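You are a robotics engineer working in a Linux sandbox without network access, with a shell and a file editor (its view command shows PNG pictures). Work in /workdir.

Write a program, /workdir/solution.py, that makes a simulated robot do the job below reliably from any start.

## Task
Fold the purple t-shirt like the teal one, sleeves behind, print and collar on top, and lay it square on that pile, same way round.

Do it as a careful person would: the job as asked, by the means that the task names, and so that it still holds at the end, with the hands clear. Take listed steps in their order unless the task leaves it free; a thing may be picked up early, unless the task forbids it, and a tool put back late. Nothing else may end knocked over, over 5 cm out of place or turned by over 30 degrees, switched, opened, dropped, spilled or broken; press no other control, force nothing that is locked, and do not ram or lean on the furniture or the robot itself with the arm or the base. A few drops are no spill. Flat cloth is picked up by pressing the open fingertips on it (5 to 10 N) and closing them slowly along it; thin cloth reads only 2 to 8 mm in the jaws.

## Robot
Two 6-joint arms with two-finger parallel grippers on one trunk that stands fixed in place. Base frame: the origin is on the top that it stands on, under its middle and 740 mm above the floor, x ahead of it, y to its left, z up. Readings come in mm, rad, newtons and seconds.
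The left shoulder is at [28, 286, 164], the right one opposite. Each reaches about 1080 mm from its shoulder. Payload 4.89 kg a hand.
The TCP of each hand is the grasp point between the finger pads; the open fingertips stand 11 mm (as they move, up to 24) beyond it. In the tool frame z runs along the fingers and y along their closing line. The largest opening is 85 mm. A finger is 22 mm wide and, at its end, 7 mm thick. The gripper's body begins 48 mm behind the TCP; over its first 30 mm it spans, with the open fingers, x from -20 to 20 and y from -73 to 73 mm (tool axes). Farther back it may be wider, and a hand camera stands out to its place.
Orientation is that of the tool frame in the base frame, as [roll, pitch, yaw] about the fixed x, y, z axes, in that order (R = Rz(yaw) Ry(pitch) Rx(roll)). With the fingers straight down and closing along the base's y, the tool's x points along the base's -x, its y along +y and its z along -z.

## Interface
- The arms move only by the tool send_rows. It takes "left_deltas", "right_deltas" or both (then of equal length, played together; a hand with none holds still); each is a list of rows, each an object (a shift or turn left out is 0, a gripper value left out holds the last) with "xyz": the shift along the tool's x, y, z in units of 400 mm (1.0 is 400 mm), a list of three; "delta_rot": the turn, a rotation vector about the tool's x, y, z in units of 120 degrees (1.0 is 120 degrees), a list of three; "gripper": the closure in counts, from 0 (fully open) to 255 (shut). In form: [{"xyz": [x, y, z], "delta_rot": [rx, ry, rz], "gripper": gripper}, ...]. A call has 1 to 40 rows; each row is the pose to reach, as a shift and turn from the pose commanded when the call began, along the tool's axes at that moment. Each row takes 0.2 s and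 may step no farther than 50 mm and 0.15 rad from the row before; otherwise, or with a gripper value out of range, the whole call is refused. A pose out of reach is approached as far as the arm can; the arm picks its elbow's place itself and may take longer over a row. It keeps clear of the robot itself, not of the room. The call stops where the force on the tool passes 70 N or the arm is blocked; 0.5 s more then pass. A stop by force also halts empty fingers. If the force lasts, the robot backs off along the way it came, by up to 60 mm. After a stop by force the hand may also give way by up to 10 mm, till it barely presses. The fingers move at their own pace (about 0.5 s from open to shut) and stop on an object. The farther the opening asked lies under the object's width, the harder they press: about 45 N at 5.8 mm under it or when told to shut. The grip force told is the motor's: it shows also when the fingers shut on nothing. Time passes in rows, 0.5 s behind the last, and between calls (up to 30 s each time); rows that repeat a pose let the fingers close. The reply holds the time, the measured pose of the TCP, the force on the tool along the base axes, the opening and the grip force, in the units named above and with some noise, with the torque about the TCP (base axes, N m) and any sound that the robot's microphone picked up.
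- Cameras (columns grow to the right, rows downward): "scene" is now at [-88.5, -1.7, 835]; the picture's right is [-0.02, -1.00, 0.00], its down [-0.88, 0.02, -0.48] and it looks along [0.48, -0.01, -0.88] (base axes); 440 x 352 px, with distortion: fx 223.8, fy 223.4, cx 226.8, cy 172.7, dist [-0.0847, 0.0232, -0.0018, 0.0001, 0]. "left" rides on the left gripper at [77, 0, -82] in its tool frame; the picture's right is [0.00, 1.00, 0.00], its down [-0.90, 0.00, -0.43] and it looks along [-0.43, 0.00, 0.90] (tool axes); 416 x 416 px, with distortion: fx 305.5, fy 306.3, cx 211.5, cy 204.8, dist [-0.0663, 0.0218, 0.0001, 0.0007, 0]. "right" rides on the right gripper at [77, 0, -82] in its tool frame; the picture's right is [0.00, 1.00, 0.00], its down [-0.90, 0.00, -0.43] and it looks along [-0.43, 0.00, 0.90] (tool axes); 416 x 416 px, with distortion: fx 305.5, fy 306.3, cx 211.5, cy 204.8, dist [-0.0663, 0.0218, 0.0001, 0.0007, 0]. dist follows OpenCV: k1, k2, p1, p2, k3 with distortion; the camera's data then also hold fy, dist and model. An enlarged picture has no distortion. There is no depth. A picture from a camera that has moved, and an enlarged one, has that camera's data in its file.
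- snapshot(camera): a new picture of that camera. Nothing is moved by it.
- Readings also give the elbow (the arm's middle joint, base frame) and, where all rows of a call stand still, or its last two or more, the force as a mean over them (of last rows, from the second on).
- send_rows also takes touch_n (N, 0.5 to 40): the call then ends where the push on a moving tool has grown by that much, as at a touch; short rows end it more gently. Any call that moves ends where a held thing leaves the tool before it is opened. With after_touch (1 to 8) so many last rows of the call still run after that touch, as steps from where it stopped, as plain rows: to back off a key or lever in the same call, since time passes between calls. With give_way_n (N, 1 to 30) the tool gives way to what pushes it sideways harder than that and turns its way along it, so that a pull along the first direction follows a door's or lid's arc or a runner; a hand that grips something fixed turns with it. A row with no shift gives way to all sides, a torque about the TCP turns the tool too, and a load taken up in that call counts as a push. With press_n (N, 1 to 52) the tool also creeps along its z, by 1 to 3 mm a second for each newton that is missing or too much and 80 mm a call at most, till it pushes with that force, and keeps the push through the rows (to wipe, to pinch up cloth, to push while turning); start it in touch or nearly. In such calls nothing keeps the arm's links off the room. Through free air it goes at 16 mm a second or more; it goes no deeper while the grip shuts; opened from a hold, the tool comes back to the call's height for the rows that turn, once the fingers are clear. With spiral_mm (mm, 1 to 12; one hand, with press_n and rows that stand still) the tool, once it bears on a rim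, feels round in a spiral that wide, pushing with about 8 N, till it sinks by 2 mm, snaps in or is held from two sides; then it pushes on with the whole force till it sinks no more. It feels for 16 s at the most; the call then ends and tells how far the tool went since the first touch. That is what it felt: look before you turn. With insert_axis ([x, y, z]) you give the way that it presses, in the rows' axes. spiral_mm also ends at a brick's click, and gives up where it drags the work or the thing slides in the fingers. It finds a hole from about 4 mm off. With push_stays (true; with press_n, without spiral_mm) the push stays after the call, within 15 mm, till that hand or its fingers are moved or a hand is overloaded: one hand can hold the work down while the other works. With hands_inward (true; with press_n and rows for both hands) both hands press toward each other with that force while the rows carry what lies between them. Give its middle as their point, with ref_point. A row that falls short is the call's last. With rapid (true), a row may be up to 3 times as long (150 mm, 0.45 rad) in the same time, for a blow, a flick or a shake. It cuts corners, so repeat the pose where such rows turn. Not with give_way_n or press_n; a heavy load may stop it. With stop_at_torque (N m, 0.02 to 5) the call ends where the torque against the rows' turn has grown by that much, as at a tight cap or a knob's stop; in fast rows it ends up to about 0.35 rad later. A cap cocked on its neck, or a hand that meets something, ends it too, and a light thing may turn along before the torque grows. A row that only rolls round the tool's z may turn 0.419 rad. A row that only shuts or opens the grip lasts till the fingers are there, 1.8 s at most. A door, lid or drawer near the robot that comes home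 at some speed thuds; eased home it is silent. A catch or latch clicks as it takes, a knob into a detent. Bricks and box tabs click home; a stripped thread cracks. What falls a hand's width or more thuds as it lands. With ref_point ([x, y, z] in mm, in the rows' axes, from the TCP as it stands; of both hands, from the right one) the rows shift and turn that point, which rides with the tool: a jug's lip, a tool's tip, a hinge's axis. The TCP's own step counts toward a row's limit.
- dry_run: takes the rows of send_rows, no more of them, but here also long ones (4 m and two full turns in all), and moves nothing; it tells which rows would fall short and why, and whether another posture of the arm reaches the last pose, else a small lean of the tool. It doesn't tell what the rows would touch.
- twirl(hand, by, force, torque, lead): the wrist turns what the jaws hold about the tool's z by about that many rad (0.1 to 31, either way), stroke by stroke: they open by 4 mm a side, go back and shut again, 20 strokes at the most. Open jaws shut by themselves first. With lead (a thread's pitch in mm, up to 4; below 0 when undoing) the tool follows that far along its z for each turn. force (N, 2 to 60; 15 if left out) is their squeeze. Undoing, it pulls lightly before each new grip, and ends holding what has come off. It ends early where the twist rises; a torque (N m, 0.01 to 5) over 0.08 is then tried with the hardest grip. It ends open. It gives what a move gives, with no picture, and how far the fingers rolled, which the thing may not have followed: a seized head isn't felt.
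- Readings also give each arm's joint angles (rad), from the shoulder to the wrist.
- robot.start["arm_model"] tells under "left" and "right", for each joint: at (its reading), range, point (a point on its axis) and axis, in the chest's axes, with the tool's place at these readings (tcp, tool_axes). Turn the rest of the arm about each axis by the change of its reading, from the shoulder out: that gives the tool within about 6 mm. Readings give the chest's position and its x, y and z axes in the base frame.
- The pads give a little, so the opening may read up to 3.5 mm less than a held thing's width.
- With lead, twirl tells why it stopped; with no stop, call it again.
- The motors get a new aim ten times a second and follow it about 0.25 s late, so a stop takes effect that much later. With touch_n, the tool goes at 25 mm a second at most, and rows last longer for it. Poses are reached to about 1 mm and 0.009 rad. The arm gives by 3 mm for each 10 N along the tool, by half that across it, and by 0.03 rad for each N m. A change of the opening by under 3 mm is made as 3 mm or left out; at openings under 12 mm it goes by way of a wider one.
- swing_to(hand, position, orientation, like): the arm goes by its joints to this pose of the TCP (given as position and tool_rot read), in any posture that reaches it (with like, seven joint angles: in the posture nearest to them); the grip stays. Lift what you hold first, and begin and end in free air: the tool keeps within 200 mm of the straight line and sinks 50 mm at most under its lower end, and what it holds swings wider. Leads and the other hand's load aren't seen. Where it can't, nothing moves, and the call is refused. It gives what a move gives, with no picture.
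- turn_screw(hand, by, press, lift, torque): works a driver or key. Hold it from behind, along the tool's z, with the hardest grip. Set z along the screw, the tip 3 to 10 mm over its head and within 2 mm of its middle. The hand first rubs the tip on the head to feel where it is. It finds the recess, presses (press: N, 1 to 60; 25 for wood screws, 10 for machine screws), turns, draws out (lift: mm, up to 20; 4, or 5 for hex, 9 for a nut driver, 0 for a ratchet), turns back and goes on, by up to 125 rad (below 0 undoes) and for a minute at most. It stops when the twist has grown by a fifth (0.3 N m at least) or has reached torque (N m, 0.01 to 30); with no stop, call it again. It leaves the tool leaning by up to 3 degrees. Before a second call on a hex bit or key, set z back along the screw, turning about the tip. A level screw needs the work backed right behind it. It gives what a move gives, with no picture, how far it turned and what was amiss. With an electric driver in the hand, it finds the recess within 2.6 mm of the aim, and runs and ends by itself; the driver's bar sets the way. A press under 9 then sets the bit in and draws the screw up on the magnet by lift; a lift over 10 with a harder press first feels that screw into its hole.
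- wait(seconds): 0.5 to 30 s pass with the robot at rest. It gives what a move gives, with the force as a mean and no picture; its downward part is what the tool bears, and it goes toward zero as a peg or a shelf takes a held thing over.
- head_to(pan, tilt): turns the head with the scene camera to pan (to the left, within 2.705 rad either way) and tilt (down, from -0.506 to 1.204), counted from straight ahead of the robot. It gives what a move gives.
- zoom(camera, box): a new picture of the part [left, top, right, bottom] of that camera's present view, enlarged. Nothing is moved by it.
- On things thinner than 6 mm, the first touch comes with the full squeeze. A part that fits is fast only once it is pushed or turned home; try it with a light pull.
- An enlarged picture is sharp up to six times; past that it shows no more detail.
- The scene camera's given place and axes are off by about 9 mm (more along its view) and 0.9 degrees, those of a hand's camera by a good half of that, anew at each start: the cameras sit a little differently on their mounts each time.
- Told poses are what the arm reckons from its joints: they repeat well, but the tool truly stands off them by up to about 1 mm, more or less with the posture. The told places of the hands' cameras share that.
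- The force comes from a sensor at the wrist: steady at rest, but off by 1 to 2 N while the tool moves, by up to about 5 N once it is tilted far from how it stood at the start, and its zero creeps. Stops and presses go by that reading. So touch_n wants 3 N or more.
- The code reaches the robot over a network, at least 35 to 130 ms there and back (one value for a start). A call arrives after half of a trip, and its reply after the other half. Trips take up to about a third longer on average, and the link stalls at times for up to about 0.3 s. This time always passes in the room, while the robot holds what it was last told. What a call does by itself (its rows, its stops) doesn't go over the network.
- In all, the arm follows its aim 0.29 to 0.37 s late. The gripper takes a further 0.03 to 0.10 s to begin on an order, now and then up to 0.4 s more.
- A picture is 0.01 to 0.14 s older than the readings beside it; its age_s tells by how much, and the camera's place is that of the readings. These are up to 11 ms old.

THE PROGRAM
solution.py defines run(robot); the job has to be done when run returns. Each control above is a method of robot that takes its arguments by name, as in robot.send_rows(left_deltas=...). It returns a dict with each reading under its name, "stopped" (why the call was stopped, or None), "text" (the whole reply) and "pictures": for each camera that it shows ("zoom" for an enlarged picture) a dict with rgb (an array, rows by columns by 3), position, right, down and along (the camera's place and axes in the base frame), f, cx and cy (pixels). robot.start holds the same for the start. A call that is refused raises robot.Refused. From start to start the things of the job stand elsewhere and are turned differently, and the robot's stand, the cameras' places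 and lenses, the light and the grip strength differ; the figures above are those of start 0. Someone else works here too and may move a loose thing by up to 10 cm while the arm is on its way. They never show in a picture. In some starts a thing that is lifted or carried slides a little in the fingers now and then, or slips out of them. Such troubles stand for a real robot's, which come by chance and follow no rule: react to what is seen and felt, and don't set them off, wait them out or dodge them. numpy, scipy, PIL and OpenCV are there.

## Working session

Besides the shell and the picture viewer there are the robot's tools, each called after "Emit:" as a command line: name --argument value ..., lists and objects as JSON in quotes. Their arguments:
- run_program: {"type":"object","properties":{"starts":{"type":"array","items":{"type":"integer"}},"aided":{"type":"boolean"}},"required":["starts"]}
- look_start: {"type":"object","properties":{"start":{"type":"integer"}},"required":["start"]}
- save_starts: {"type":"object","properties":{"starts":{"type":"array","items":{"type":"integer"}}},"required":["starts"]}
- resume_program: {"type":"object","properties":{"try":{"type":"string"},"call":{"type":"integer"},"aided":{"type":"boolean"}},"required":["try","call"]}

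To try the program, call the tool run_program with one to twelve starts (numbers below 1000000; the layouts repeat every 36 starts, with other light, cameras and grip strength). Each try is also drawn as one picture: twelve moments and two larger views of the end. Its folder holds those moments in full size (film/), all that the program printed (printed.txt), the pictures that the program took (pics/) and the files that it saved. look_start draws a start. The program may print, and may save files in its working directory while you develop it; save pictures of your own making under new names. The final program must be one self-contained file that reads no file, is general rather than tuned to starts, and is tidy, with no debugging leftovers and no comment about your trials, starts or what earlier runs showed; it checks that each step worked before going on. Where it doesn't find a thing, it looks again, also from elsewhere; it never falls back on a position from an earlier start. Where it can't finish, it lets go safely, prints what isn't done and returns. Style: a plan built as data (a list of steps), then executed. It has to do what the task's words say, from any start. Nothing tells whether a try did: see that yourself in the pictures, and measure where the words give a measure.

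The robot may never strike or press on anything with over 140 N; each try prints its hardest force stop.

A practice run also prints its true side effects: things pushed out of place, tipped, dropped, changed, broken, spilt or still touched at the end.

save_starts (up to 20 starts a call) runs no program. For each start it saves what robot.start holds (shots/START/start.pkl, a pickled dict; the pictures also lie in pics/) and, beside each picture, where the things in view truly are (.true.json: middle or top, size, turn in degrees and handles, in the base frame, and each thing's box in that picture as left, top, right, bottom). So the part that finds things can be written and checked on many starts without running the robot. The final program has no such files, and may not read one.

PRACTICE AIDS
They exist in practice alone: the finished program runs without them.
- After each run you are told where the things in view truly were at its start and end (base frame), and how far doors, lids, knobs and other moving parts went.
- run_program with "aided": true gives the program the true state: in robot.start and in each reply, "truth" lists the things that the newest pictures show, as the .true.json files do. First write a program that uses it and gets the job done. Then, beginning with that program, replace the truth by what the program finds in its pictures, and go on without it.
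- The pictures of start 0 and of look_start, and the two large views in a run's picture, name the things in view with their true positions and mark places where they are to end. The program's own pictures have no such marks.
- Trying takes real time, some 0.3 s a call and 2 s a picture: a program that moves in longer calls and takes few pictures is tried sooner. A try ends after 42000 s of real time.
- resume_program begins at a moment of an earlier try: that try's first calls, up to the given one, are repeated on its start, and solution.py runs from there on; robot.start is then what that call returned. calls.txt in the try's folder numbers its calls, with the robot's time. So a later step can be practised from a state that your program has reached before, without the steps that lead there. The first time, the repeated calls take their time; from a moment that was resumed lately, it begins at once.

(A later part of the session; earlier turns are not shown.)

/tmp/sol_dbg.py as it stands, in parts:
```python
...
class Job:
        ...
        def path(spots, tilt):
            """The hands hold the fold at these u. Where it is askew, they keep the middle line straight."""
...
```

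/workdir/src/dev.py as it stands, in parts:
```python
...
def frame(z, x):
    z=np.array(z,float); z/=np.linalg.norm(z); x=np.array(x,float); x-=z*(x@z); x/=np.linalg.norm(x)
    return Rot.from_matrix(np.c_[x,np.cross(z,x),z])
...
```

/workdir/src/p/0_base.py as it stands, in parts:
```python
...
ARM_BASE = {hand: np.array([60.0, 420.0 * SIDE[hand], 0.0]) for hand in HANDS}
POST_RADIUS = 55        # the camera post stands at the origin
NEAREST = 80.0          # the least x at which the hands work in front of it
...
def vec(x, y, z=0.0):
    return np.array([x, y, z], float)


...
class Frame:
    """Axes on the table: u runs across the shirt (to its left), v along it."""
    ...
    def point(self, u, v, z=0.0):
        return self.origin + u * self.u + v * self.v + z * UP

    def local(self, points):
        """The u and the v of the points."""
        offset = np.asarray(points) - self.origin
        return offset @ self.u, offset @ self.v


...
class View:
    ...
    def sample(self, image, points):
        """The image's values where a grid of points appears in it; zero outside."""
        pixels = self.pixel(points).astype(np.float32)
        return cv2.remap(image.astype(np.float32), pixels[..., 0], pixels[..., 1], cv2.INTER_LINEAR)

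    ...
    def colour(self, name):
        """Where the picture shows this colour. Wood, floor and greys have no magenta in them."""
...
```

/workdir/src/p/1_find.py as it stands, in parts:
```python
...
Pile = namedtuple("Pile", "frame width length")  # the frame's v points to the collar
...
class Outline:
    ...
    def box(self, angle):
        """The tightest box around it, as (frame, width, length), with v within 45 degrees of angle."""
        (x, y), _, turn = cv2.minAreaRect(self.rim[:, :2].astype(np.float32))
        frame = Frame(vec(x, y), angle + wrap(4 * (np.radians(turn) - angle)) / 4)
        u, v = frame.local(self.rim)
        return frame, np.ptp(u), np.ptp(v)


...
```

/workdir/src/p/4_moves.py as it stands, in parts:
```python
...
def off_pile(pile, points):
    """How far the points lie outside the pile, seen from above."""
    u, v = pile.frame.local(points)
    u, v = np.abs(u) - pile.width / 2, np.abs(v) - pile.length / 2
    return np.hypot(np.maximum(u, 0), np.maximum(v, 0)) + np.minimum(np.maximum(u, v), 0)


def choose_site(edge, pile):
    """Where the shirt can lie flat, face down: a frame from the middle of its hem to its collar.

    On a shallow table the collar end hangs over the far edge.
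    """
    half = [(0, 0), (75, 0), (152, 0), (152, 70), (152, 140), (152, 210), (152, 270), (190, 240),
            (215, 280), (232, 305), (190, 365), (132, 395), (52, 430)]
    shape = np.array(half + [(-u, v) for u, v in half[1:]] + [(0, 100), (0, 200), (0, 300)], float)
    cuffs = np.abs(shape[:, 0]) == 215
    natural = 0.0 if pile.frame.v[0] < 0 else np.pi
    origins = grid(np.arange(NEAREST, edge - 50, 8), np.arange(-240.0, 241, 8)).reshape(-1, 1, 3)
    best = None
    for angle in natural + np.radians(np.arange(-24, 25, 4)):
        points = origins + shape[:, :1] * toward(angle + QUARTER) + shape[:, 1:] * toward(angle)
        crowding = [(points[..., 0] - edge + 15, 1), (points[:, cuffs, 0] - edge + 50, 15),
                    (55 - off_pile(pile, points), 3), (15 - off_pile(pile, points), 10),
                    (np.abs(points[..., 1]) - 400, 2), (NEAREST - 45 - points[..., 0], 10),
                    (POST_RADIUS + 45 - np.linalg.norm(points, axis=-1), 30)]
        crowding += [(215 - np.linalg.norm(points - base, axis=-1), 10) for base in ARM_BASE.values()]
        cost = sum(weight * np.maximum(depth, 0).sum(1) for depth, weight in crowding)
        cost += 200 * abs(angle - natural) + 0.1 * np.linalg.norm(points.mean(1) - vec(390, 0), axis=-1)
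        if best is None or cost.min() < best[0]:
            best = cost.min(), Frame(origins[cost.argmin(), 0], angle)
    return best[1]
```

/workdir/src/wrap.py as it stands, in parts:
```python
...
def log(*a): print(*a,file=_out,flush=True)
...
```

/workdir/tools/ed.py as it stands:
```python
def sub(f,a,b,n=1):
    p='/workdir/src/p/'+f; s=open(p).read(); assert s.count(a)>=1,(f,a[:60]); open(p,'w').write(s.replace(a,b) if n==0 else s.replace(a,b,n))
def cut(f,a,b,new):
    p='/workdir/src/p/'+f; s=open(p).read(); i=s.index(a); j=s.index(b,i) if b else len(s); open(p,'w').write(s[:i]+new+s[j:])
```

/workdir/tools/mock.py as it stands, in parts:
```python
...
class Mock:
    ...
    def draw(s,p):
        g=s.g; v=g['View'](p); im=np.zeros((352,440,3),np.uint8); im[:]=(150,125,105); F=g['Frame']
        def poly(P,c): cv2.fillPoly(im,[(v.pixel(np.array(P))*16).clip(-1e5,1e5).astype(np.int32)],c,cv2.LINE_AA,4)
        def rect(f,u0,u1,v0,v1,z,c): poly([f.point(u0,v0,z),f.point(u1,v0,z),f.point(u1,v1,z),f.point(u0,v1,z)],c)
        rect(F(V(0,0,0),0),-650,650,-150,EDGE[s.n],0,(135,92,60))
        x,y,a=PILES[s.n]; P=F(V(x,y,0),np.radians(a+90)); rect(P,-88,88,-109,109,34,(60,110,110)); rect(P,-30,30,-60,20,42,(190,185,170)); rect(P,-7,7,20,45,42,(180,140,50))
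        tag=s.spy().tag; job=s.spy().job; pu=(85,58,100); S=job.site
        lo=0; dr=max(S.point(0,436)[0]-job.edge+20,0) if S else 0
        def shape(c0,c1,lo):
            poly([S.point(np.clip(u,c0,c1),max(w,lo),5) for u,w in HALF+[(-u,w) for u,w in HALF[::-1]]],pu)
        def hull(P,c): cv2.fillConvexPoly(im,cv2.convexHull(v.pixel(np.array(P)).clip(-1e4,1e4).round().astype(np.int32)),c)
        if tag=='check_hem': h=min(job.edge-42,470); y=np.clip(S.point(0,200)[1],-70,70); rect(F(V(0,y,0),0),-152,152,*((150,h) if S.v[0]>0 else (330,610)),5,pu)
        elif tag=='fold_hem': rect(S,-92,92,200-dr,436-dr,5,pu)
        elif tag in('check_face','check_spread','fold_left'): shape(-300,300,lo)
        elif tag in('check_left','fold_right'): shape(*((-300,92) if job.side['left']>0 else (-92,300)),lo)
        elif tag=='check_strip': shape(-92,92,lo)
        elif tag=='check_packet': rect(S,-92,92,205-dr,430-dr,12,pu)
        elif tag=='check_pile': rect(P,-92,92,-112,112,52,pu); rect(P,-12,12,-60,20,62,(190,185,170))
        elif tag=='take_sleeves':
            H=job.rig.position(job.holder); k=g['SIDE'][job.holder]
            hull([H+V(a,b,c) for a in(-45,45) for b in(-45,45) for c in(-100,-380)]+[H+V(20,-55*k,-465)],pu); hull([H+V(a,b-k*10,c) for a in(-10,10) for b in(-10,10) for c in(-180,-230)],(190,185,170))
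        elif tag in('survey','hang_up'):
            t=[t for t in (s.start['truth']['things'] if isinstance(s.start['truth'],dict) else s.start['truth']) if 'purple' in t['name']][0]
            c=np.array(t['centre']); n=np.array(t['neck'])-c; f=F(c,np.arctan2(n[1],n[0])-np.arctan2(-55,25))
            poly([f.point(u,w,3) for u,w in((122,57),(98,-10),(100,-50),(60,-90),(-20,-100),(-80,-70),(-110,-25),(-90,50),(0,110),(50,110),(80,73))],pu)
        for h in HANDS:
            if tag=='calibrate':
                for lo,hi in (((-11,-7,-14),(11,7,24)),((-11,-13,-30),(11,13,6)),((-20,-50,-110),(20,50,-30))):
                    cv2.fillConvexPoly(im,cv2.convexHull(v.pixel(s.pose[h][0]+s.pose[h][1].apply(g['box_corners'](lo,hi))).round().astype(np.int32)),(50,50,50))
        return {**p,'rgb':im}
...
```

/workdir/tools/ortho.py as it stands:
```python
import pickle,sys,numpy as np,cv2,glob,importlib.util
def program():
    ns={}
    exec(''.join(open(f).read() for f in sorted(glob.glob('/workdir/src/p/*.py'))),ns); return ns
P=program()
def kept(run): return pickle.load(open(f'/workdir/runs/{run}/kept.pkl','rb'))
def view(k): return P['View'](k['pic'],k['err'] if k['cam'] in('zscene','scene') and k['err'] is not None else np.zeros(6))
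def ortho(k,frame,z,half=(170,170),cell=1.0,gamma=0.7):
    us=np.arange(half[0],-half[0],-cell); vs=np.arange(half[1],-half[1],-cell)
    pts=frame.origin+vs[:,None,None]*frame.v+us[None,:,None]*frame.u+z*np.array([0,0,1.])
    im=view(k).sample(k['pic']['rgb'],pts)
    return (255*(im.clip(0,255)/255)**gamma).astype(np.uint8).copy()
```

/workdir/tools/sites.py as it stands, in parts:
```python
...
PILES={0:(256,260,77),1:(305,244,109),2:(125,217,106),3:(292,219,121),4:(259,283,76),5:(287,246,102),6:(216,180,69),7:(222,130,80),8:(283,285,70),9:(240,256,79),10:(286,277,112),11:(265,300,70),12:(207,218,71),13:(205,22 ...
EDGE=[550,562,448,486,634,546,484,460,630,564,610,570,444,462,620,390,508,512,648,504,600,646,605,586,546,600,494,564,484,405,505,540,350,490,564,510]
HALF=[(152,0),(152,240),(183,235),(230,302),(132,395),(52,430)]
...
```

```bash
cd /workdir; cat > tools/pk.py <<'E'
import sys; sys.path.insert(0,'/workdir/tools')
from ortho import *
import glob,os
for d in sorted(sum([glob.glob(f'/workdir/runs/{r}_start*') for r in sys.argv[1].split(',')],[])):
    name=d.split('/')[-1]
    if not os.path.exists(d+'/kept.pkl'): continue
    K=kept(name); L=[k for k in K if k['tag']=='check_packet']; T_=[k for k in K if k['tag']=='top']
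    if not L or not T_: continue
    ang=float([l for l in open(d+'/log.txt') if l.startswith('site')][-1].split()[-1])
    v=view(L[-1]); o=P['Outline'](v,v.colour('purple'),12,'s'); f,w,dd=o.box(ang)
    s=f"{name:13s} pk {w:4.0f}x{dd:4.0f} fill {o.area/w/dd:.2f}"
    L=[k for k in K if k['tag']=='check_strip']; v=view(L[-1]); o=P['Outline'](v,v.colour('purple'),8,'s'); b=P['find_body'](o,ang,250,[1,-1]); ws=b.edges[1]-b.edges[-1]
    s+=f" strip {ws.min():4.0f} {ws.max():4.0f} {np.ptp(b.frame.local(o.rim)[0]):4.0f}"
    k=T_[-1]; T=[t for kk in K for nm,t in kk['things'].items() if 'teal' in nm][-1]; F=P['Frame'](np.array(T['centre']),np.radians(T['yaw']+90))
    v=view(k); o=P['Outline'](v,v.colour('purple'),57,'s'); u,w=F.local(o.rim)
    t=k['truth']; n=F.local(np.array(t['neck']))
    teal=(v.sample(v.colour('teal'),o.GRID+np.array([0,0,42.]))>0.5).sum()*2.25
    s+=f" | top u {u.max():4.0f} {u.min():5.0f} v {w.min():5.0f} {w.max():4.0f} fill {o.area/np.ptp(u)/np.ptp(w):.2f} teal {teal:5.0f} neck {n[0]:4.0f} {n[1]:4.0f} z {t['top_z']:.0f}"
    L=[k for k in K if k['tag']=='check_pile']; v=view(L[-1]); o=P['Outline'](v,v.colour('purple'),62,'s'); u,w=F.local(o.rim)
    s+=f" | scene u {u.max():4.0f} {u.min():5.0f} v {w.min():5.0f} {w.max():4.0f} fill {o.area/np.ptp(u)/np.ptp(w):.2f}"
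    print(s)
E
python3 tools/pk.py 025,026,027,028; tail -3 runs/028_start68/log.txt; tail -2 runs/028_start50/log.txt
```

```text
025_start12   pk  197x 225 fill 0.87 strip  172  182  185 | top u  115   -95 v  -122  116 fill 0.86 teal     0 neck  -14  111 z 84 | scene u  118   -92 v  -117  121 fill 0.85
025_start13   pk  190x 217 fill 0.89 strip  165  175  182 | top u  108   -99 v  -115  133 fill 0.87 teal     0 neck   -3  122 z 82 | scene u  113   -89 v  -120  134 fill 0.84
025_start15   pk  202x 228 fill 0.85 strip  164  172  193 | top u  100   -94 v  -113  131 fill 0.88 teal     0 neck   -5  123 z 88 | scene u  115   -88 v  -119  130 fill 0.84
025_start16   pk  183x 216 fill 0.93 strip  168  180  181 | top u  100  -103 v  -124  114 fill 0.88 teal     0 neck   -7  109 z 82 | scene u  101  -102 v  -122  127 fill 0.87
025_start2    pk  198x 214 fill 0.88 strip  176  180  193 | top u  104   -95 v  -117  110 fill 0.82 teal     0 neck  -10  101 z 89 | scene u  107   -93 v  -121  112 fill 0.75
025_start21   pk  197x 217 fill 0.94 strip  171  181  182 | top u  106  -107 v  -111  122 fill 0.85 teal     0 neck  -32  110 z 91 | scene u  112  -100 v  -125  114 fill 0.83
025_start33   pk  184x 218 fill 0.93 strip  167  182  183 | top u  107   -95 v  -112  129 fill 0.88 teal     0 neck  -13  122 z 80 | scene u  115   -99 v  -117  138 fill 0.73
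025_start35   pk  182x 216 fill 0.92 strip  170  177  177 | top u  100  -104 v  -130  124 fill 0.84 teal     0 neck  -22  119 z 88 | scene u   98  -104 v  -131  130 fill 0.85
025_start6    pk  210x 221 fill 0.87 strip  169  187  210 | top u  100  -111 v  -118  118 fill 0.86 teal     0 neck  -17  106 z 81 | scene u  108  -106 v  -123  119 fill 0.87
025_start7    pk  199x 224 fill 0.85 strip  174  182  184 | top u  105  -105 v  -125  110 fill 0.86 teal     0 neck   -8  108 z 83 | scene u  108   -99 v  -120  121 fill 0.86
026_start10   pk  188x 226 fill 0.90 strip  176  183  184 | top u   99  -102 v  -120  119 fill 0.89 teal     0 neck   -2  112 z 82 | scene u   97  -100 v  -113  135 fill 0.88
026_start11   pk  187x 226 fill 0.92 strip  174  181  181 | top u  109   -97 v  -118  109 fill 0.87 teal   270 neck  -12   90 z 81 | scene u  115  -102 v  -123  104 fill 0.85
026_start17   pk  183x 224 fill 0.91 strip  170  180  181 | top u  102  -109 v  -117  127 fill 0.86 teal     0 neck  -18  120 z 80 | scene u  114  -100 v  -116  142 fill 0.84
026_start18   pk  199x 234 fill 0.84 strip  180  192  197 | top u  128  -105 v  -126   96 fill 0.82 teal  1156 neck   16   81 z 84 | scene u  117  -111 v  -128   89 fill 0.81
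026_start21   pk  197x 222 fill 0.88 strip  178  193  194 | top u   96  -104 v  -116  101 fill 0.87 teal  1078 neck    0   87 z 82 | scene u  105   -98 v  -127   96 fill 0.85
026_start22   pk  184x 217 fill 0.92 strip  172  179  180 | top u  105   -90 v  -121  120 fill 0.89 teal     0 neck    4  116 z 81 | scene u  115   -91 v  -119  132 fill 0.85
026_start23   pk  188x 231 fill 0.90 strip  177  185  185 | top u  100  -102 v  -117  113 fill 0.88 teal     0 neck   -3  103 z 79 | scene u  106   -97 v  -116  123 fill 0.87
026_start28   pk  193x 215 fill 0.92 strip  176  190  191 | top u  103  -106 v  -121  124 fill 0.89 teal     0 neck  -16  115 z 82 | scene u  113  -103 v  -118  127 fill 0.87
026_start29   pk  205x 207 fill 0.85 strip  159  168  175 | top u  110   -98 v  -114  119 fill 0.85 teal     0 neck   -2  103 z 85 | scene u   99   -99 v  -123  116 fill 0.85
026_start4    pk  188x 222 fill 0.92 strip  177  185  186 | top u  110   -92 v  -126  114 fill 0.87 teal     0 neck   16  101 z 81 | scene u  108   -97 v  -125  120 fill 0.84
026_start8    pk  192x 224 fill 0.90 strip  161  180  181 | top u  102  -114 v  -114  117 fill 0.86 teal     0 neck    6  107 z 81 | scene u  108  -108 v  -116  121 fill 0.85
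027_start18   pk  179x 222 fill 0.88 strip  173  180  181 | top u  107  -105 v  -120  101 fill 0.86 teal   243 neck   -3   90 z 80 | scene u   96  -111 v  -125   96 fill 0.85
027_start19   pk  185x 224 fill 0.92 strip  174  185  186 | top u   95   -98 v  -116  125 fill 0.88 teal     0 neck   17  115 z 84 | scene u  109  -101 v  -118  128 fill 0.88
027_start36   pk  182x 213 fill 0.93 strip  168  178  179 | top u  108  -100 v  -119  129 fill 0.88 teal     0 neck   -8  119 z 82 | scene u  112   -98 v  -119  130 fill 0.86
027_start37   pk  192x 220 fill 0.90 strip  163  179  183 | top u   94  -103 v  -118  124 fill 0.87 teal     0 neck    6  114 z 81 | scene u  101   -96 v  -124  136 fill 0.86
027_start39   pk  182x 218 fill 0.93 strip  163  180  181 | top u  107   -85 v  -119  125 fill 0.91 teal     0 neck   -5  114 z 80 | scene u   95   -93 v  -124  128 fill 0.92
027_start41   pk  186x 219 fill 0.93 strip  163  178  185 | top u   96   -98 v  -119  124 fill 0.89 teal     0 neck  -19  119 z 82 | scene u   94   -99 v  -123  133 fill 0.88
027_start45   pk  189x 213 fill 0.91 strip  172  186  188 | top u  102   -94 v  -113  116 fill 0.90 teal     7 neck   -6   98 z 79 | scene u  100  -103 v  -125  109 fill 0.86
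027_start60   pk  190x 212 fill 0.89 strip  162  176  191 | top u   91  -107 v  -117  118 fill 0.85 teal     0 neck  -10  109 z 83 | scene u  104   -96 v  -121  125 fill 0.85
027_start61   pk  185x 220 fill 0.91 strip  162  179  180 | top u  117   -93 v  -123  128 fill 0.86 teal     0 neck    7  119 z 85 | scene u  117   -97 v  -121  140 fill 0.83
027_start63   pk  186x 221 fill 0.89 strip  166  179  181 | top u  110   -94 v  -107  123 fill 0.85 teal    36 neck   -4  106 z 85 | scene u  110   -96 v  -116  125 fill 0.84
027_start67   pk  192x 220 fill 0.93 strip  176  182  184 | top u   95  -103 v  -108  129 fill 0.90 teal     0 neck   -8  113 z 78 | scene u   97   -97 v  -116  129 fill 0.91
027_start70   pk  186x 226 fill 0.87 strip  167  179  180 | top u   93  -102 v  -111  123 fill 0.87 teal    22 neck   -8  103 z 81 | scene u  109   -96 v  -121  115 fill 0.87
028_start101  pk  198x 219 fill 0.88 strip  164  167  178 | top u  101   -89 v  -118  116 fill 0.88 teal     0 neck   -4  115 z 91 | scene u  103   -95 v  -119  131 fill 0.87
028_start50   pk  190x 224 fill 0.89 strip  171  187  192 | top u  102  -101 v  -130  118 fill 0.88 teal     0 neck   19  113 z 82 | scene u  108   -96 v  -122  129 fill 0.85
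028_start56   pk  185x 220 fill 0.94 strip  171  180  190 | top u  107   -86 v  -124  126 fill 0.89 teal     0 neck    8  119 z 86 | scene u  114   -95 v  -129  138 fill 0.84
028_start62   pk  183x 220 fill 0.93 strip  167  177  184 | top u  100   -96 v  -129  114 fill 0.92 teal     0 neck   -7  115 z 83 | scene u  102   -99 v  -118  110 fill 0.83
028_start66   pk  196x 215 fill 0.88 strip  170  185  199 | top u  106  -101 v  -127  102 fill 0.86 teal    94 neck    0   95 z 79 | scene u  109  -108 v  -121  108 fill 0.86
028_start74   pk  180x 212 fill 0.94 strip  161  170  171 | top u  101   -95 v  -127  119 fill 0.82 teal     0 neck    1  118 z 83 | scene u  106   -86 v  -126  126 fill 0.77
028_start79   pk  209x 211 fill 0.86 strip  164  172  174 | top u  102  -114 v  -115  129 fill 0.78 teal  1602 neck   27  119 z 83 | scene u  111  -109 v  -118  137 fill 0.76
028_start84   pk  193x 218 fill 0.88 strip  170  177  186 | top u  107  -102 v  -118  124 fill 0.85 teal     0 neck  -28  113 z 84 | scene u  113  -102 v  -117  124 fill 0.83
028_start87   pk  203x 209 fill 0.83 strip  166  174  183 | top u  108  -103 v  -137  101 fill 0.82 teal   184 neck   -9   98 z 94 | scene u  107  -104 v  -134  109 fill 0.80
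028_start90   pk  207x 218 fill 0.93 strip  173  198  205 | top u  111  -106 v  -133  101 fill 0.88 teal     0 neck   21  101 z 84 | scene u  113  -104 v  -134  103 fill 0.86
028_start93   pk  189x 221 fill 0.93 strip  170  184  185 | top u  102  -105 v  -125  112 fill 0.88 teal    63 neck  -14   95 z 86 | scene u  103  -100 v  -127   97 fill 0.87
                            ^^^^^^^^^^^^^^^^^^^^^
<run_path>.Cap: time cap

top send_rows 9  t 180.7 real 1580  l[383, 314, 397] w85.3 r[560, -300, 379] w85.3
top send_rows 9  t 183.4 real 1582  l[560, 170, 380] w85.3 r[560, -170, 380] w85.3
```

```bash
cd /workdir; cat > tools/neck.py <<'E'
import sys; sys.path.insert(0,'/workdir/tools')
from ortho import *
import glob,os
R=[]
for d in sorted(sum([glob.glob(f'/workdir/runs/{r}_start*') for r in sys.argv[1].split(',')],[])):
    name=d.split('/')[-1]
    if not os.path.exists(d+'/kept.pkl'): continue
    K=kept(name); T_=[k for k in K if k['tag']=='top']
    if not T_: continue
    w=[l for l in open(d+'/log.txt') if l.startswith('site')][-1].split(); ang=float(w[-1]); edge=float(w[1])
    row=[]
    for tag,z,reach,folded in (('check_spread',5,200,[]),('check_left',5,200,[1 if abs(ang)<1 else -1]),('check_strip',8,250,[1,-1])):
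        k=[k for k in K if k['tag']==tag][-1]; v=view(k); o=P['Outline'](v,v.colour('purple'),z,'s'); b=P['find_body'](o,ang,reach,folded)
        row.append(b.frame.local(np.array(k['truth']['neck']))[0])
        if tag=='check_spread': over=b.frame.point(0,436)[0]-edge
    try:
        lo,hi=P['rim_span'](o,b.frame,np.arange(340,381,10.)); sh=np.mean(lo+hi)/2 if over<30 else np.nan
    except Exception: sh=np.nan
    k=[k for k in K if k['tag']=='check_packet'][-1]; v=view(k); o=P['Outline'](v,v.colour('purple'),12,'s'); f,_=P['find_packet'](o,ang)
    row.append(f.local(np.array(k['truth']['neck']))[0])
    k=T_[-1]; T=[t for kk in K for nm,t in kk['things'].items() if 'teal' in nm][-1]; F=P['Frame'](np.array(T['centre']),np.radians(T['yaw']+90))
    v=view(k); o=P['Outline'](v,v.colour('purple'),57,'s'); n=F.local(np.array(k['truth']['neck']))
    lo,hi=P['rim_span'](o,F,np.arange(30,71,10.))
    row+= [-n[0],-(n[0]-np.mean(lo+hi)/2)]
    print(f'{name:13s} over {over:5.0f}',np.round(row),'sh',np.round(sh)); R.append([over]+row)
R=np.array(R); print(R.mean(0).round(1),R.std(0).round(1)); print(np.corrcoef(R.T).round(2))
E
python3 tools/neck.py 025,026,027,028
```

```text
025_start12   over    65 [ 0.  9.  8. 10. 14. 24.] sh nan
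025_start13   over    74 [-5.  0. -5. -3.  3.  2.] sh nan
025_start15   over   127 [-6. 13.  6.  4.  5.  7.] sh nan
025_start16   over    29 [ 7.  0. -3.  2.  7.  3.] sh -2.0
025_start2    over    78 [-4.  9.  5.  6. 10. 22.] sh nan
025_start21   over  -476 [-5.  9.  6. 18. 32. 30.] sh -0.0
025_start33   over    21 [ 3.  2. -2. -0. 13. 19.] sh -1.0
025_start35   over    16 [ 4. 14. 11. 18. 22. 20.] sh -3.0
025_start6    over     6 [14. 33. 27. 14. 17. 12.] sh 9.0
025_start7    over    97 [31. 24. 18. 13.  8. 10.] sh nan
026_start10   over   -19 [11. 11.  5. 14.  2.  1.] sh -3.0
026_start11   over   -23 [ 7. 14. 11. 15. 12. 17.] sh 1.0
026_start17   over    13 [10. 14.  4.  7. 18. 11.] sh -2.0
026_start18   over  -506 [ -4.   4. -10. -14. -16.  -6.] sh -6.0
026_start21   over  -499 [ 5. 13.  3.  2. -0. -1.] sh -3.0
026_start22   over   -17 [13. 14.  5.  8. -4.  5.] sh -2.0
026_start23   over   -19 [ 4.  7. -2.  0.  3.  1.] sh 0.0
026_start28   over    24 [ 5.  6.  6. 12. 16. 14.] sh -2.0
026_start29   over   132 [-3. 12.  2. -0.  2.  7.] sh nan
026_start4    over   -16 [  4.   3.  -4.  -0. -16.  -5.] sh -2.0
026_start8    over    -9 [  4.   9.  -2.  -2.  -6. -10.] sh 1.0
027_start18   over  -504 [ 9. -1.  5.  3.  3.  5.] sh -1.0
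027_start19   over    19 [  5.   0. -12.  -9. -17. -18.] sh -4.0
027_start36   over   -23 [ 6. 11.  5.  4.  8. 11.] sh 1.0
027_start37   over   -12 [-26. -23. -12.  -7.  -6. -11.] sh -1.0
027_start39   over    17 [ 1.  3. -5. -1.  5. 17.] sh -2.0
027_start41   over   -12 [14. 16. 11. 10. 19. 18.] sh -2.0
027_start45   over    -8 [-11.  -8.  -1.  -3.   6.  14.] sh 1.0
027_start60   over   -11 [ 3.  3. -2. -3. 10.  0.] sh 4.0
027_start61   over   -24 [-9. -2.  1. -1. -7.  1.] sh 1.0
027_start63   over   -13 [  1.  -3. -13.  -1.   4.   6.] sh -4.0
027_start67   over   -15 [ 8. 12.  6. 12.  8.  5.] sh -1.0
027_start70   over   -17 [ 6.  3. -1.  3.  8.  2.] sh -2.0
028_start101  over   134 [-21.   7.  -1.   2.   4.  10.] sh nan
028_start50   over   -18 [ -6.  -5. -16.  -7. -19. -18.] sh -8.0
028_start56   over    -2 [ -0.  -4. -12.  -0.  -8.   5.] sh -11.0
028_start62   over    26 [ 9.  8. -2.  7.  7.  8.] sh -5.0
028_start66   over    40 [ -6. -11. -11.   4.  -0.   3.] sh nan
028_start74   over    82 [-7.  1. -7.  0. -1.  0.] sh nan
028_start79   over   107 [ 20.  22.   8. -17. -27.  -6.] sh nan
028_start84   over    69 [ 2. 17. 17. 16. 28. 25.] sh nan
028_start87   over   134 [-10.  12.   3.   9.   9.  12.] sh nan
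028_start90   over  -498 [  4.  -5. -10. -17. -21. -19.] sh 0.0
028_start93   over  -485 [ 5.  2.  6.  3. 14. 12.] sh -1.0
[-43.5   2.2   6.2   1.    2.9   3.8   6.1] [185.4   9.8   9.7   8.8   8.4  12.5  11.3]
[[ 1.   -0.04  0.17  0.09  0.18  0.08  0.14]
 [-0.04  1.    0.64  0.52  0.24  0.08  0.06]
 [ 0.17  0.64  1.    0.84  0.51  0.36  0.4 ]
 [ 0.09  0.52  0.84  1.    0.69  0.61  0.61]
 [ 0.18  0.24  0.51  0.69  1.    0.83  0.74]
 [ 0.08  0.08  0.36  0.61  0.83  1.    0.87]
 [ 0.14  0.06  0.4   0.61  0.74  0.87  1.  ]]
```

```bash
cd /workdir; cp -r src/p src/p_old7; cat > /tmp/e.py <<'E'
import sys; sys.path.insert(0,'/workdir/tools')
from ed import *
cut('4_moves.py','        crowding = [(points[..., 0] - edge + 15, 1)','        cost = sum(weight','''        beyond, room = points[..., 0] - edge, off_pile(pile, points)
        crowding = [(beyond + 15, 1), (beyond[:, cuffs].max(1, keepdims=True) + 50, 20),
                    (55 - room, 3), (15 - room, 10), (36 - room[:, hem], 15),
                    (np.abs(points[..., 1]) - 400, 2), (NEAREST - 45 - points[..., 0], 10),
                    (POST_RADIUS + 45 - np.linalg.norm(points, axis=-1), 30)]
        crowding += [(radius - np.linalg.norm(points - base, axis=-1), weight)
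                     for base in ARM_BASE.values() for radius, weight in ((215, 4), (150, 25))]
''')
sub('4_moves.py','    cuffs = np.abs(shape[:, 0]) == 215\n','    cuffs, hem = np.abs(shape[:, 0]) == 215, shape[:, 1] == 0\n')
E
python3 tools/sites.py; cp view/a.png /tmp/a_old.png; python3 /tmp/e.py; python3 tools/sites.py; python3 - <<'E'
import cv2,numpy as np
a=cv2.imread('/tmp/a_old.png'); b=cv2.imread('/workdir/view/a.png')
cell=lambda im,n: im[n//6*200:n//6*200+200,n%6*280:n%6*280+280]
ch=[n for n in range(36) if (cell(a,n)[:16]!=cell(b,n)[:16]).any()]; print(ch)
ch=(ch+[0]*12)[:18 if len(ch)>12 else 12]
cv2.imwrite('/workdir/view/b.png',np.vstack([np.hstack([cell(im,n) for n in ch[i:i+6]]) for i in range(0,len(ch),6) for im in (a,b)]))
E
```

```text
[1, 2, 3, 6, 13, 15, 29, 30, 32, 35]
```

View /workdir/view/b.png

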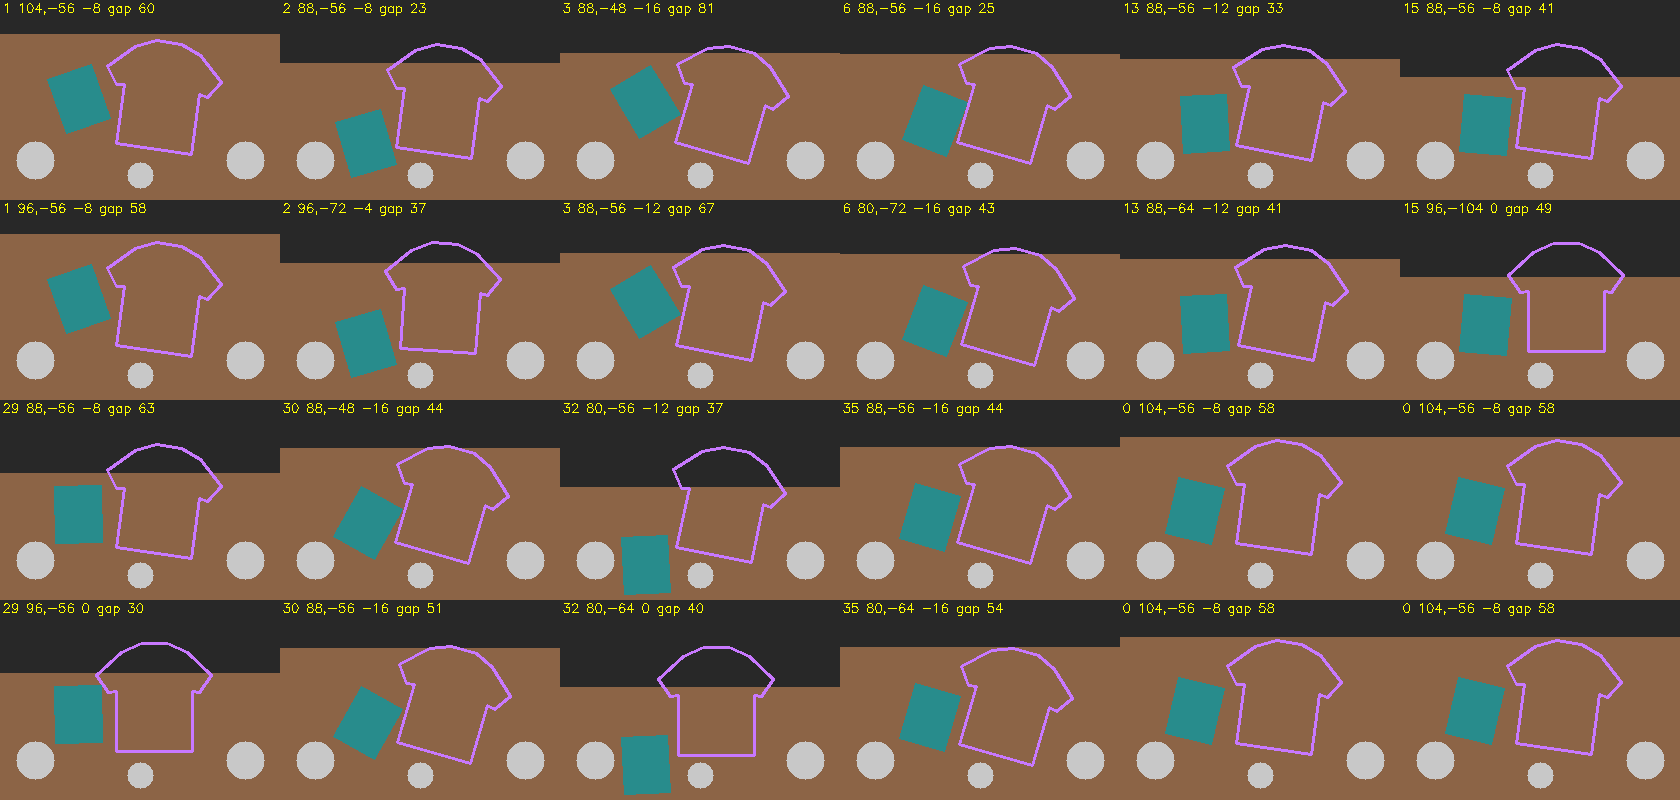

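```bash
cd /workdir; cat > /tmp/e.py <<'E'
import sys; sys.path.insert(0,'/workdir/tools')
from ed import *
sub('4_moves.py','    cuffs, hem = np.abs(shape[:, 0]) == 215, shape[:, 1] == 0\n','    cuffs, pinched = shape[:, 1] == 280, np.isin(shape[:, 1], (0, 240, 280))\n')
sub('4_moves.py','(36 - room[:, hem], 15)','(40 - room[:, pinched], 15)')
cut('4_moves.py','''                    (np.abs(points[..., 1]) - 400, 2)''','        cost = sum(weight','''                    (np.abs(points[..., 1]) - 400, 2), (NEAREST - 45 - points[..., 0], 10)]
        crowding += [(POST_RADIUS + gap - np.linalg.norm(points, axis=-1), weight)
                     for gap, weight in ((45, 12), (32, 30))]
        crowding += [(gap - np.linalg.norm(points - base, axis=-1), weight)
                     for base in ARM_BASE.values() for gap, weight in ((215, 4), (150, 25))]
''')
E
python3 /tmp/e.py; sed -n '/^def choose_site/,$p' src/p/4_moves.py; python3 - <<'E'
import sys; sys.path.insert(0,'/workdir/tools')
from sites import *
import glob
old={}; exec(''.join(open(f).read() for f in sorted(glob.glob('/workdir/src/p_old7/*.py'))),old)
for n in range(36):
    x,y,a=PILES[n]; pile=Pile(Frame(vec(x,y),np.radians(a+90)),180,220); s=''
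    for f in (old['choose_site'],choose_site):
        S=f(EDGE[n],pile); pts=np.array([S.point(u,v) for u,v in HALF+[(-u,v) for u,v in HALF]])
        s+=f' | {S.origin[0]:4.0f} {S.origin[1]:5.0f} {np.degrees(S.angle):4.0f} gap {off_pile(pile,pts).min():3.0f} over {S.point(0,436)[0]-EDGE[n]:4.0f} base {min(np.linalg.norm(pts-b,axis=1).min() for b in ARM_BASE.values()):4.0f}'
    print(n,EDGE[n],s)
E
```

```text
def choose_site(edge, pile):
    """Where the shirt can lie flat, face down: a frame from the middle of its hem to its collar.

    On a shallow table the collar end hangs over the far edge.
    """
    half = [(0, 0), (75, 0), (152, 0), (152, 70), (152, 140), (152, 210), (152, 270), (190, 240),
            (215, 280), (232, 305), (190, 365), (132, 395), (52, 430)]
    shape = np.array(half + [(-u, v) for u, v in half[1:]] + [(0, 100), (0, 200), (0, 300)], float)
    cuffs, pinched = shape[:, 1] == 280, np.isin(shape[:, 1], (0, 240, 280))
    natural = 0.0 if pile.frame.v[0] < 0 else np.pi
    origins = grid(np.arange(NEAREST, edge - 50, 8), np.arange(-240.0, 241, 8)).reshape(-1, 1, 3)
    best = None
    for angle in natural + np.radians(np.arange(-24, 25, 4)):
        points = origins + shape[:, :1] * toward(angle + QUARTER) + shape[:, 1:] * toward(angle)
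        beyond, room = points[..., 0] - edge, off_pile(pile, points)
        crowding = [(beyond + 15, 1), (beyond[:, cuffs].max(1, keepdims=True) + 50, 20),
                    (55 - room, 3), (15 - room, 10), (40 - room[:, pinched], 15),
                    (np.abs(points[..., 1]) - 400, 2), (NEAREST - 45 - points[..., 0], 10)]
        crowding += [(POST_RADIUS + gap - np.linalg.norm(points, axis=-1), weight)
                     for gap, weight in ((45, 12), (32, 30))]
        crowding += [(gap - np.linalg.norm(points - base, axis=-1), weight)
                     for base in ARM_BASE.values() for gap, weight in ((215, 4), (150, 25))]
        cost = sum(weight * np.maximum(depth, 0).sum(1) for depth, weight in crowding)
        cost += 200 * abs(angle - natural) + 0.1 * np.linalg.norm(points.mean(1) - vec(390, 0), axis=-1)
        if best is None or cost.min() < best[0]:
            best = cost.min(), Frame(origins[cost.argmin(), 0], angle)
    return best[1]
0 550  |  104   -56   -8 gap  58 over  -14 base  215 |  104   -56   -8 gap  58 over  -14 base  215
1 562  |  104   -56   -8 gap  60 over  -26 base  215 |   96   -56   -8 gap  58 over  -34 base  214
2 448  |   88   -56   -8 gap  23 over   72 base  214 |  104   -80    0 gap  44 over   92 base  193
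3 486  |   88   -48  -16 gap  81 over   21 base  226 |   88   -56  -12 gap  67 over   28 base  215
4 634  |  168   -32    0 gap  62 over  -30 base  260 |  168   -32    0 gap  62 over  -30 base  260
5 546  |  104   -56  -12 gap  76 over  -16 base  216 |  104   -56  -12 gap  76 over  -16 base  216
6 484  |   88   -56  -16 gap  25 over   23 base  218 |   80   -72  -16 gap  43 over   15 base  203
7 460  |  128  -136    0 gap  39 over  104 base  148 |  128  -136    0 gap  39 over  104 base  148
8 630  |  176   -40    0 gap  59 over  -18 base  256 |  176   -40    0 gap  59 over  -18 base  256
9 564  |  120   -56   -4 gap  52 over   -9 base  218 |  120   -56   -4 gap  52 over   -9 base  218
10 610  |  160   -56    0 gap  73 over  -14 base  234 |  160   -56    0 gap  73 over  -14 base  234
11 570  |  128   -64    0 gap  64 over   -6 base  215 |  128   -64    0 gap  64 over   -6 base  215
12 444  |   88   -56   -8 gap  59 over   76 base  214 |   88   -56   -8 gap  59 over   76 base  214
13 462  |   88   -56  -12 gap  33 over   52 base  215 |   88   -64  -12 gap  41 over   52 base  207
14 620  |  168   -48    0 gap  60 over  -16 base  245 |  168   -48    0 gap  60 over  -16 base  245
15 390  |   88   -56   -8 gap  41 over  130 base  214 |   88  -104    0 gap  45 over  134 base  166
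16 508  |   96   -32    0 gap  90 over   24 base  239 |   96   -32    0 gap  90 over   24 base  239
17 512  |   88   -48   -8 gap 105 over    8 base  222 |   96   -48    0 gap  57 over   20 base  223
18 648  |  592    88  172 gap  60 over -488 base  216 |  592    88  172 gap  60 over -488 base  216
19 504  |   88   -48   -8 gap  99 over   16 base  222 |   88   -48   -8 gap  99 over   16 base  222
20 600  |  152   -72    0 gap  56 over  -12 base  217 |  152   -72    0 gap  56 over  -12 base  217
21 646  |  592    80  168 gap  53 over -480 base  216 |  592    80  168 gap  53 over -480 base  216
22 605  |  160   -64   -4 gap  59 over  -10 base  223 |  160   -64   -4 gap  59 over  -10 base  223
23 586  |  136   -56    0 gap  55 over  -14 base  225 |  136   -56    0 gap  55 over  -14 base  225
24 546  |   96   -40    0 gap  62 over  -14 base  231 |   96   -40    0 gap  62 over  -14 base  231
25 600  |  152   -56   -4 gap  62 over  -13 base  227 |  152   -56   -4 gap  62 over  -13 base  227
26 494  |   96   -32    0 gap  70 over   38 base  239 |   96   -32    0 gap  70 over   38 base  239
27 564  |  112   -40    0 gap  56 over  -16 base  234 |  112   -40    0 gap  56 over  -16 base  234
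28 484  |   88   -48   -8 gap 110 over   36 base  222 |   88   -48   -8 gap 110 over   36 base  222
29 405  |   88   -56   -8 gap  63 over  115 base  214 |   88  -104    0 gap  49 over  119 base  166
30 505  |   88   -48  -16 gap  44 over    2 base  226 |   88   -56  -16 gap  51 over    2 base  218
31 540  |   96   -48    0 gap  54 over   -8 base  223 |   96   -48    0 gap  54 over   -8 base  223
32 350  |   80   -56  -12 gap  37 over  156 base  216 |   88   -72    0 gap  48 over  174 base  198
33 490  |   88   -48   -8 gap 187 over   30 base  222 |   88   -48   -8 gap 187 over   30 base  222
34 564  |  112   -16    0 gap  63 over  -16 base  257 |  112   -16    0 gap  63 over  -16 base  257
35 510  |   88   -56  -16 gap  44 over   -3 base  218 |   80   -64  -16 gap  54 over  -11 base  211
```

```bash
cd /workdir; grep -n '!!' runs/028_start68/log.txt; python3 - <<'E'
import sys; sys.path.insert(0,'/workdir/tools')
from ortho import *
K=kept('028_start68'); L=[k for k in K if k['tag'] in('check_spread','check_hem')][1::2]
I=[]
for k in L[:10]:
    im=ortho(k,P['Frame'](np.array([220.,-40,0]),0),5,half=(330,220),cell=2.0); cv2.putText(im,f"{k['tag']} {k['t']:.0f}",(3,14),0,0.5,(255,255,0),1); I.append(im)
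I+=[I[0]*0]*(-len(I)%5)
cv2.imwrite('/workdir/view/b.png',np.vstack([np.hstack(I[i:i+5]) for i in range(0,len(I),5)])[...,::-1])
E
```

```text
37:!! check_spread Trouble('a sleeve is hidden under the shirt')
48:!! check_spread Trouble('a sleeve is hidden under the shirt')
59:!! check_spread Trouble('a sleeve is hidden under the shirt')
94:!! check_hem Trouble('the hem does not lie flat')
112:!! check_hem Trouble('the hem does not lie flat')
148:!! check_hem Trouble('the hem does not lie flat')
171:!! take_sleeves Cap('time cap')Traceback (most recent call last):
  File "<stdin>", line 3, in <module>
  File "/workdir/tools/ortho.py", line 6, in kept
    def kept(run): return pickle.load(open(f'/workdir/runs/{run}/kept.pkl','rb'))
                                      ~~~~^^^^^^^^^^^^^^^^^^^^^^^^^^^^^^^^^^^^^^
FileNotFoundError: [Errno 2] No such file or directory: '/workdir/runs/028_start68/kept.pkl'
```

View /workdir/view/b.png

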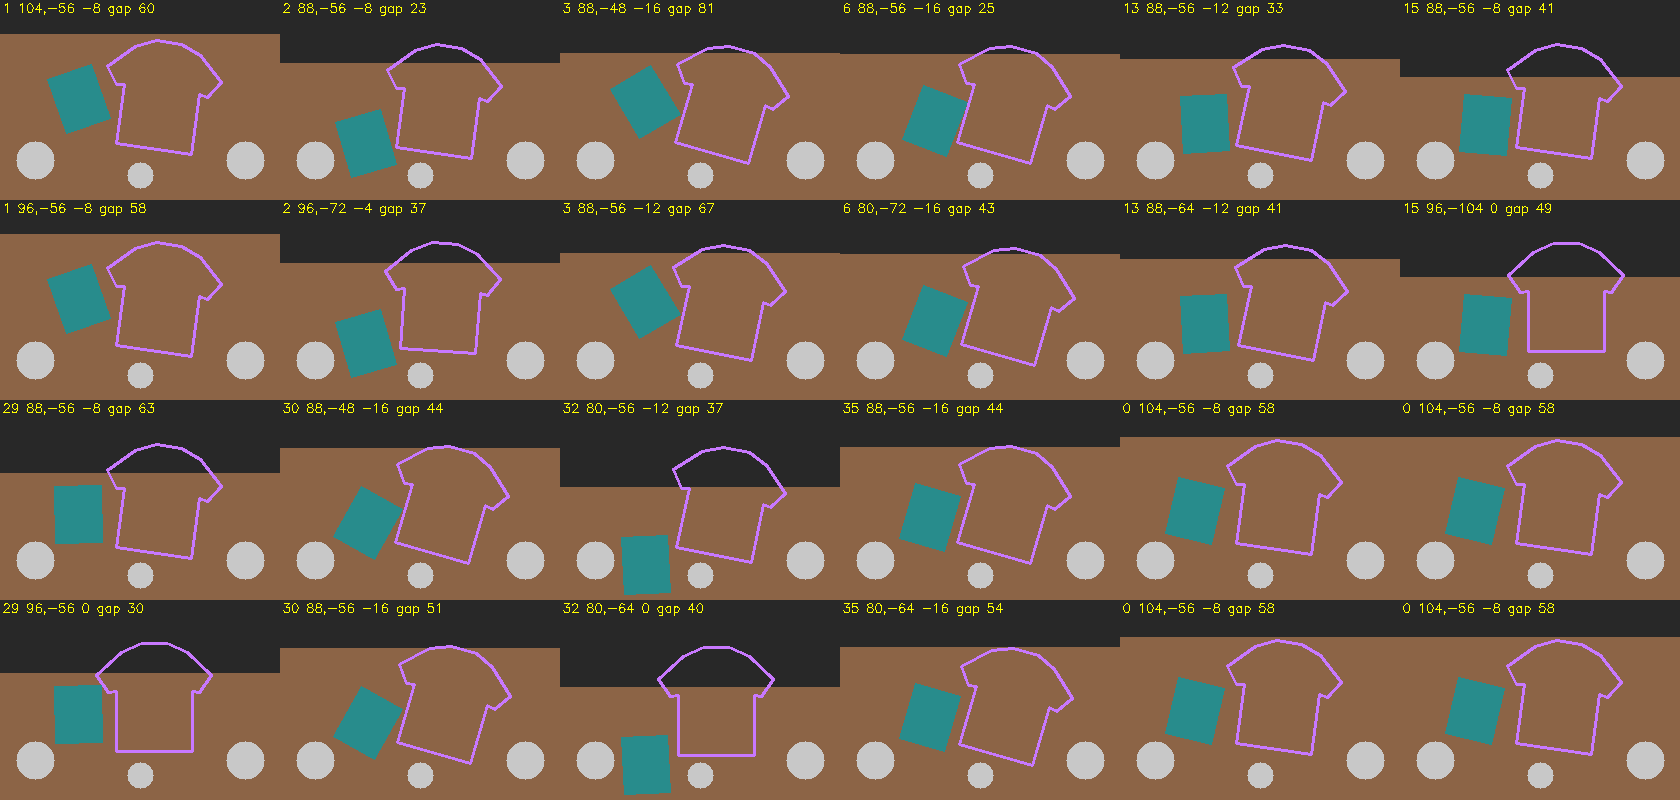

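```bash
cd /workdir; ls runs/028_start68 runs/028_start68/* | head -40; ls -d runs/*start32 runs/*start68; sed -n 20,62p runs/028_start68/log.txt | cut -c1-170
```

```text
runs/028_start68/calls.txt
runs/028_start68/film.png
runs/028_start68/log.txt
runs/028_start68/printed.txt
runs/028_start68/solution.py

runs/028_start68:
calls.txt
film.png
log.txt
printed.txt
solution.py
runs/011_start32
runs/016_start32
runs/017_start32
runs/018_start68
runs/028_start68
take_sleeves send_rows 5  t 50.3 real 286  l[293, 59, 176] w76.0
take_sleeves send_rows 3  t 51.8 real 300  l[256, -17, 179] w76.0
take_sleeves send_rows 1  t 54.4 real 326  l[256, -17, 179] w3.1
lay_out send_rows 12  t 57.6 real 376  l[467, 149, 379] w3.1 r[466, -288, 378] w3.1
lay_out send_rows 17  t 61.8 real 447  l[174, 126, 80] w3.1 r[174, -263, 79] w3.1
lay_out send_rows 4  t 63.8 real 469  l[175, 125, 169] w49.5 r[174, -263, 168] w49.9
check_hem send_rows 12  t 67.2 real 471  l[480, 496, 300] w49.5 r[560, -169, 379] w49.9
   dry: left hand would fall short: row 17 (row 17: joint 3 at its end (1 is at the shoulder); short by 47.0 mm and 0.0 rad; another posture of the arm reaches the last p
lay_face_down send_rows 12  t 72.1 real 478  l[252, 58, 70] w35.5 r[282, -209, 70] w35.9
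lay_face_down send_rows 3  t 74.6 real 489  l[253, 57, 28] w35.5 r[282, -209, 28] w35.9
lay_face_down send_rows 6 P t 77.0 real 522  l[252, 57, 26] w3.1 r[283, -208, 26] w3.1
WAYS [('l', 0.4, [-0.1, 1.0], [0.0, 0.0], np.float64(-0.5)), ('r', 0.0, [0.1, -1.0], [0.0, 0.0], np.float64(-0.5))]
lay_face_down send_rows 24  t 82.6 real 590  l[633, -71, 467] w3.1 r[568, -340, 463] w3.1
lay_face_down send_rows 21  t 87.7 real 645  l[140, 72, 30] w2.7 r[67, -190, 34] w3.1
lay_face_down send_rows 4  t 89.5 real 661  l[139, 72, 114] w32.0 r[68, -189, 118] w32.4
site 348.0 [ 39. 215.   0.] -3.06 [ 80. -56.   0.] -0.28
check_face send_rows 14  t 93.2 real 667  l[478, 495, 300] w32.0 r[561, -170, 380] w32.4
!! check_spread Trouble('a sleeve is hidden under the shirt')
   dry: left hand would fall short: row 18 (row 18: joint 3 at its end (1 is at the shoulder); short by 6.0 mm and 0.0 rad; another posture of the arm reaches the last po
lay_face_down send_rows 15  t 99.3 real 675  l[149, 76, 68] w35.9 r[81, -187, 72] w36.3
lay_face_down send_rows 3  t 101.8 real 686  l[149, 76, 26] w35.9 r[77, -190, 30] w36.3
lay_face_down send_rows 6 P t 109.5 real 775  l[150, 76, 26] w3.1 r[78, -189, 27] w3.9
WAYS [('l', 0.4, [0.3, 1.0], [0.0, 0.0], np.float64(-0.5)), ('r', 0.0, [-0.3, -1.0], [-0.03, -0.13], np.float64(-0.3))]
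lay_face_down send_rows 22  t 114.7 real 850  l[639, -68, 464] w3.1 r[568, -342, 464] w3.9
lay_face_down send_rows 21  t 119.8 real 920  l[141, 76, 32] w3.1 r[65, -196, 32] w3.9
lay_face_down send_rows 4  t 121.6 real 935  l[141, 77, 115] w32.4 r[66, -195, 116] w32.0
site 348.0 [ 39. 215.   0.] -3.06 [ 80. -56.   0.] -0.28
check_face send_rows 14  t 125.2 real 940  l[481, 496, 299] w32.4 r[561, -170, 379] w32.0
!! check_spread Trouble('a sleeve is hidden under the shirt')
   dry: left hand would fall short: row 19 (row 19: joint 3 at its end (1 is at the shoulder); short by 42.0 mm and 0.0 rad; another posture of the arm reaches the last p
lay_face_down send_rows 15  t 131.2 real 948  l[140, 73, 69] w36.3 r[68, -191, 71] w35.9
lay_face_down send_rows 3  t 133.7 real 956  l[141, 73, 27] w36.3 r[64, -193, 28] w35.9
lay_face_down send_rows 6 P t 137.3 real 1000  l[141, 72, 26] w3.5 r[64, -192, 28] w3.5
WAYS [('l', 0.4, [0.3, 1.0], [0.0, 0.0], np.float64(-0.5)), ('r', 0.0, [-0.3, -1.0], [-0.04, -0.12], np.float64(-0.2))]
lay_face_down send_rows 22  t 142.6 real 1072  l[638, -67, 464] w3.5 r[567, -344, 463] w3.5
lay_face_down send_rows 21  t 147.7 real 1131  l[140, 75, 33] w3.5 r[64, -196, 34] w3.5
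lay_face_down send_rows 4  t 149.5 real 1151  l[140, 76, 116] w32.4 r[66, -196, 118] w31.6
site 348.0 [ 38. 217.   0.] -3.03 [ 80. -56.   0.] -0.28
check_face send_rows 14  t 153.3 real 1157  l[479, 495, 300] w32.4 r[560, -170, 380] w31.6
!! check_spread Trouble('a sleeve is hidden under the shirt')
hang_up send_rows 9  t 157.2 real 1162  l[479, 494, 299] w85.0 r[187, -156, 369] w85.0
hang_up send_rows 4  t 159.1 real 1164  l[479, 495, 299] w85.0 r[187, -56, 370] w85.0
   dry: right hand would fall short: row 10 (row 10: the arm would meet the robot's body; short by 12.0 mm and 0.0 rad; another posture of the arm reaches the last pose)
```

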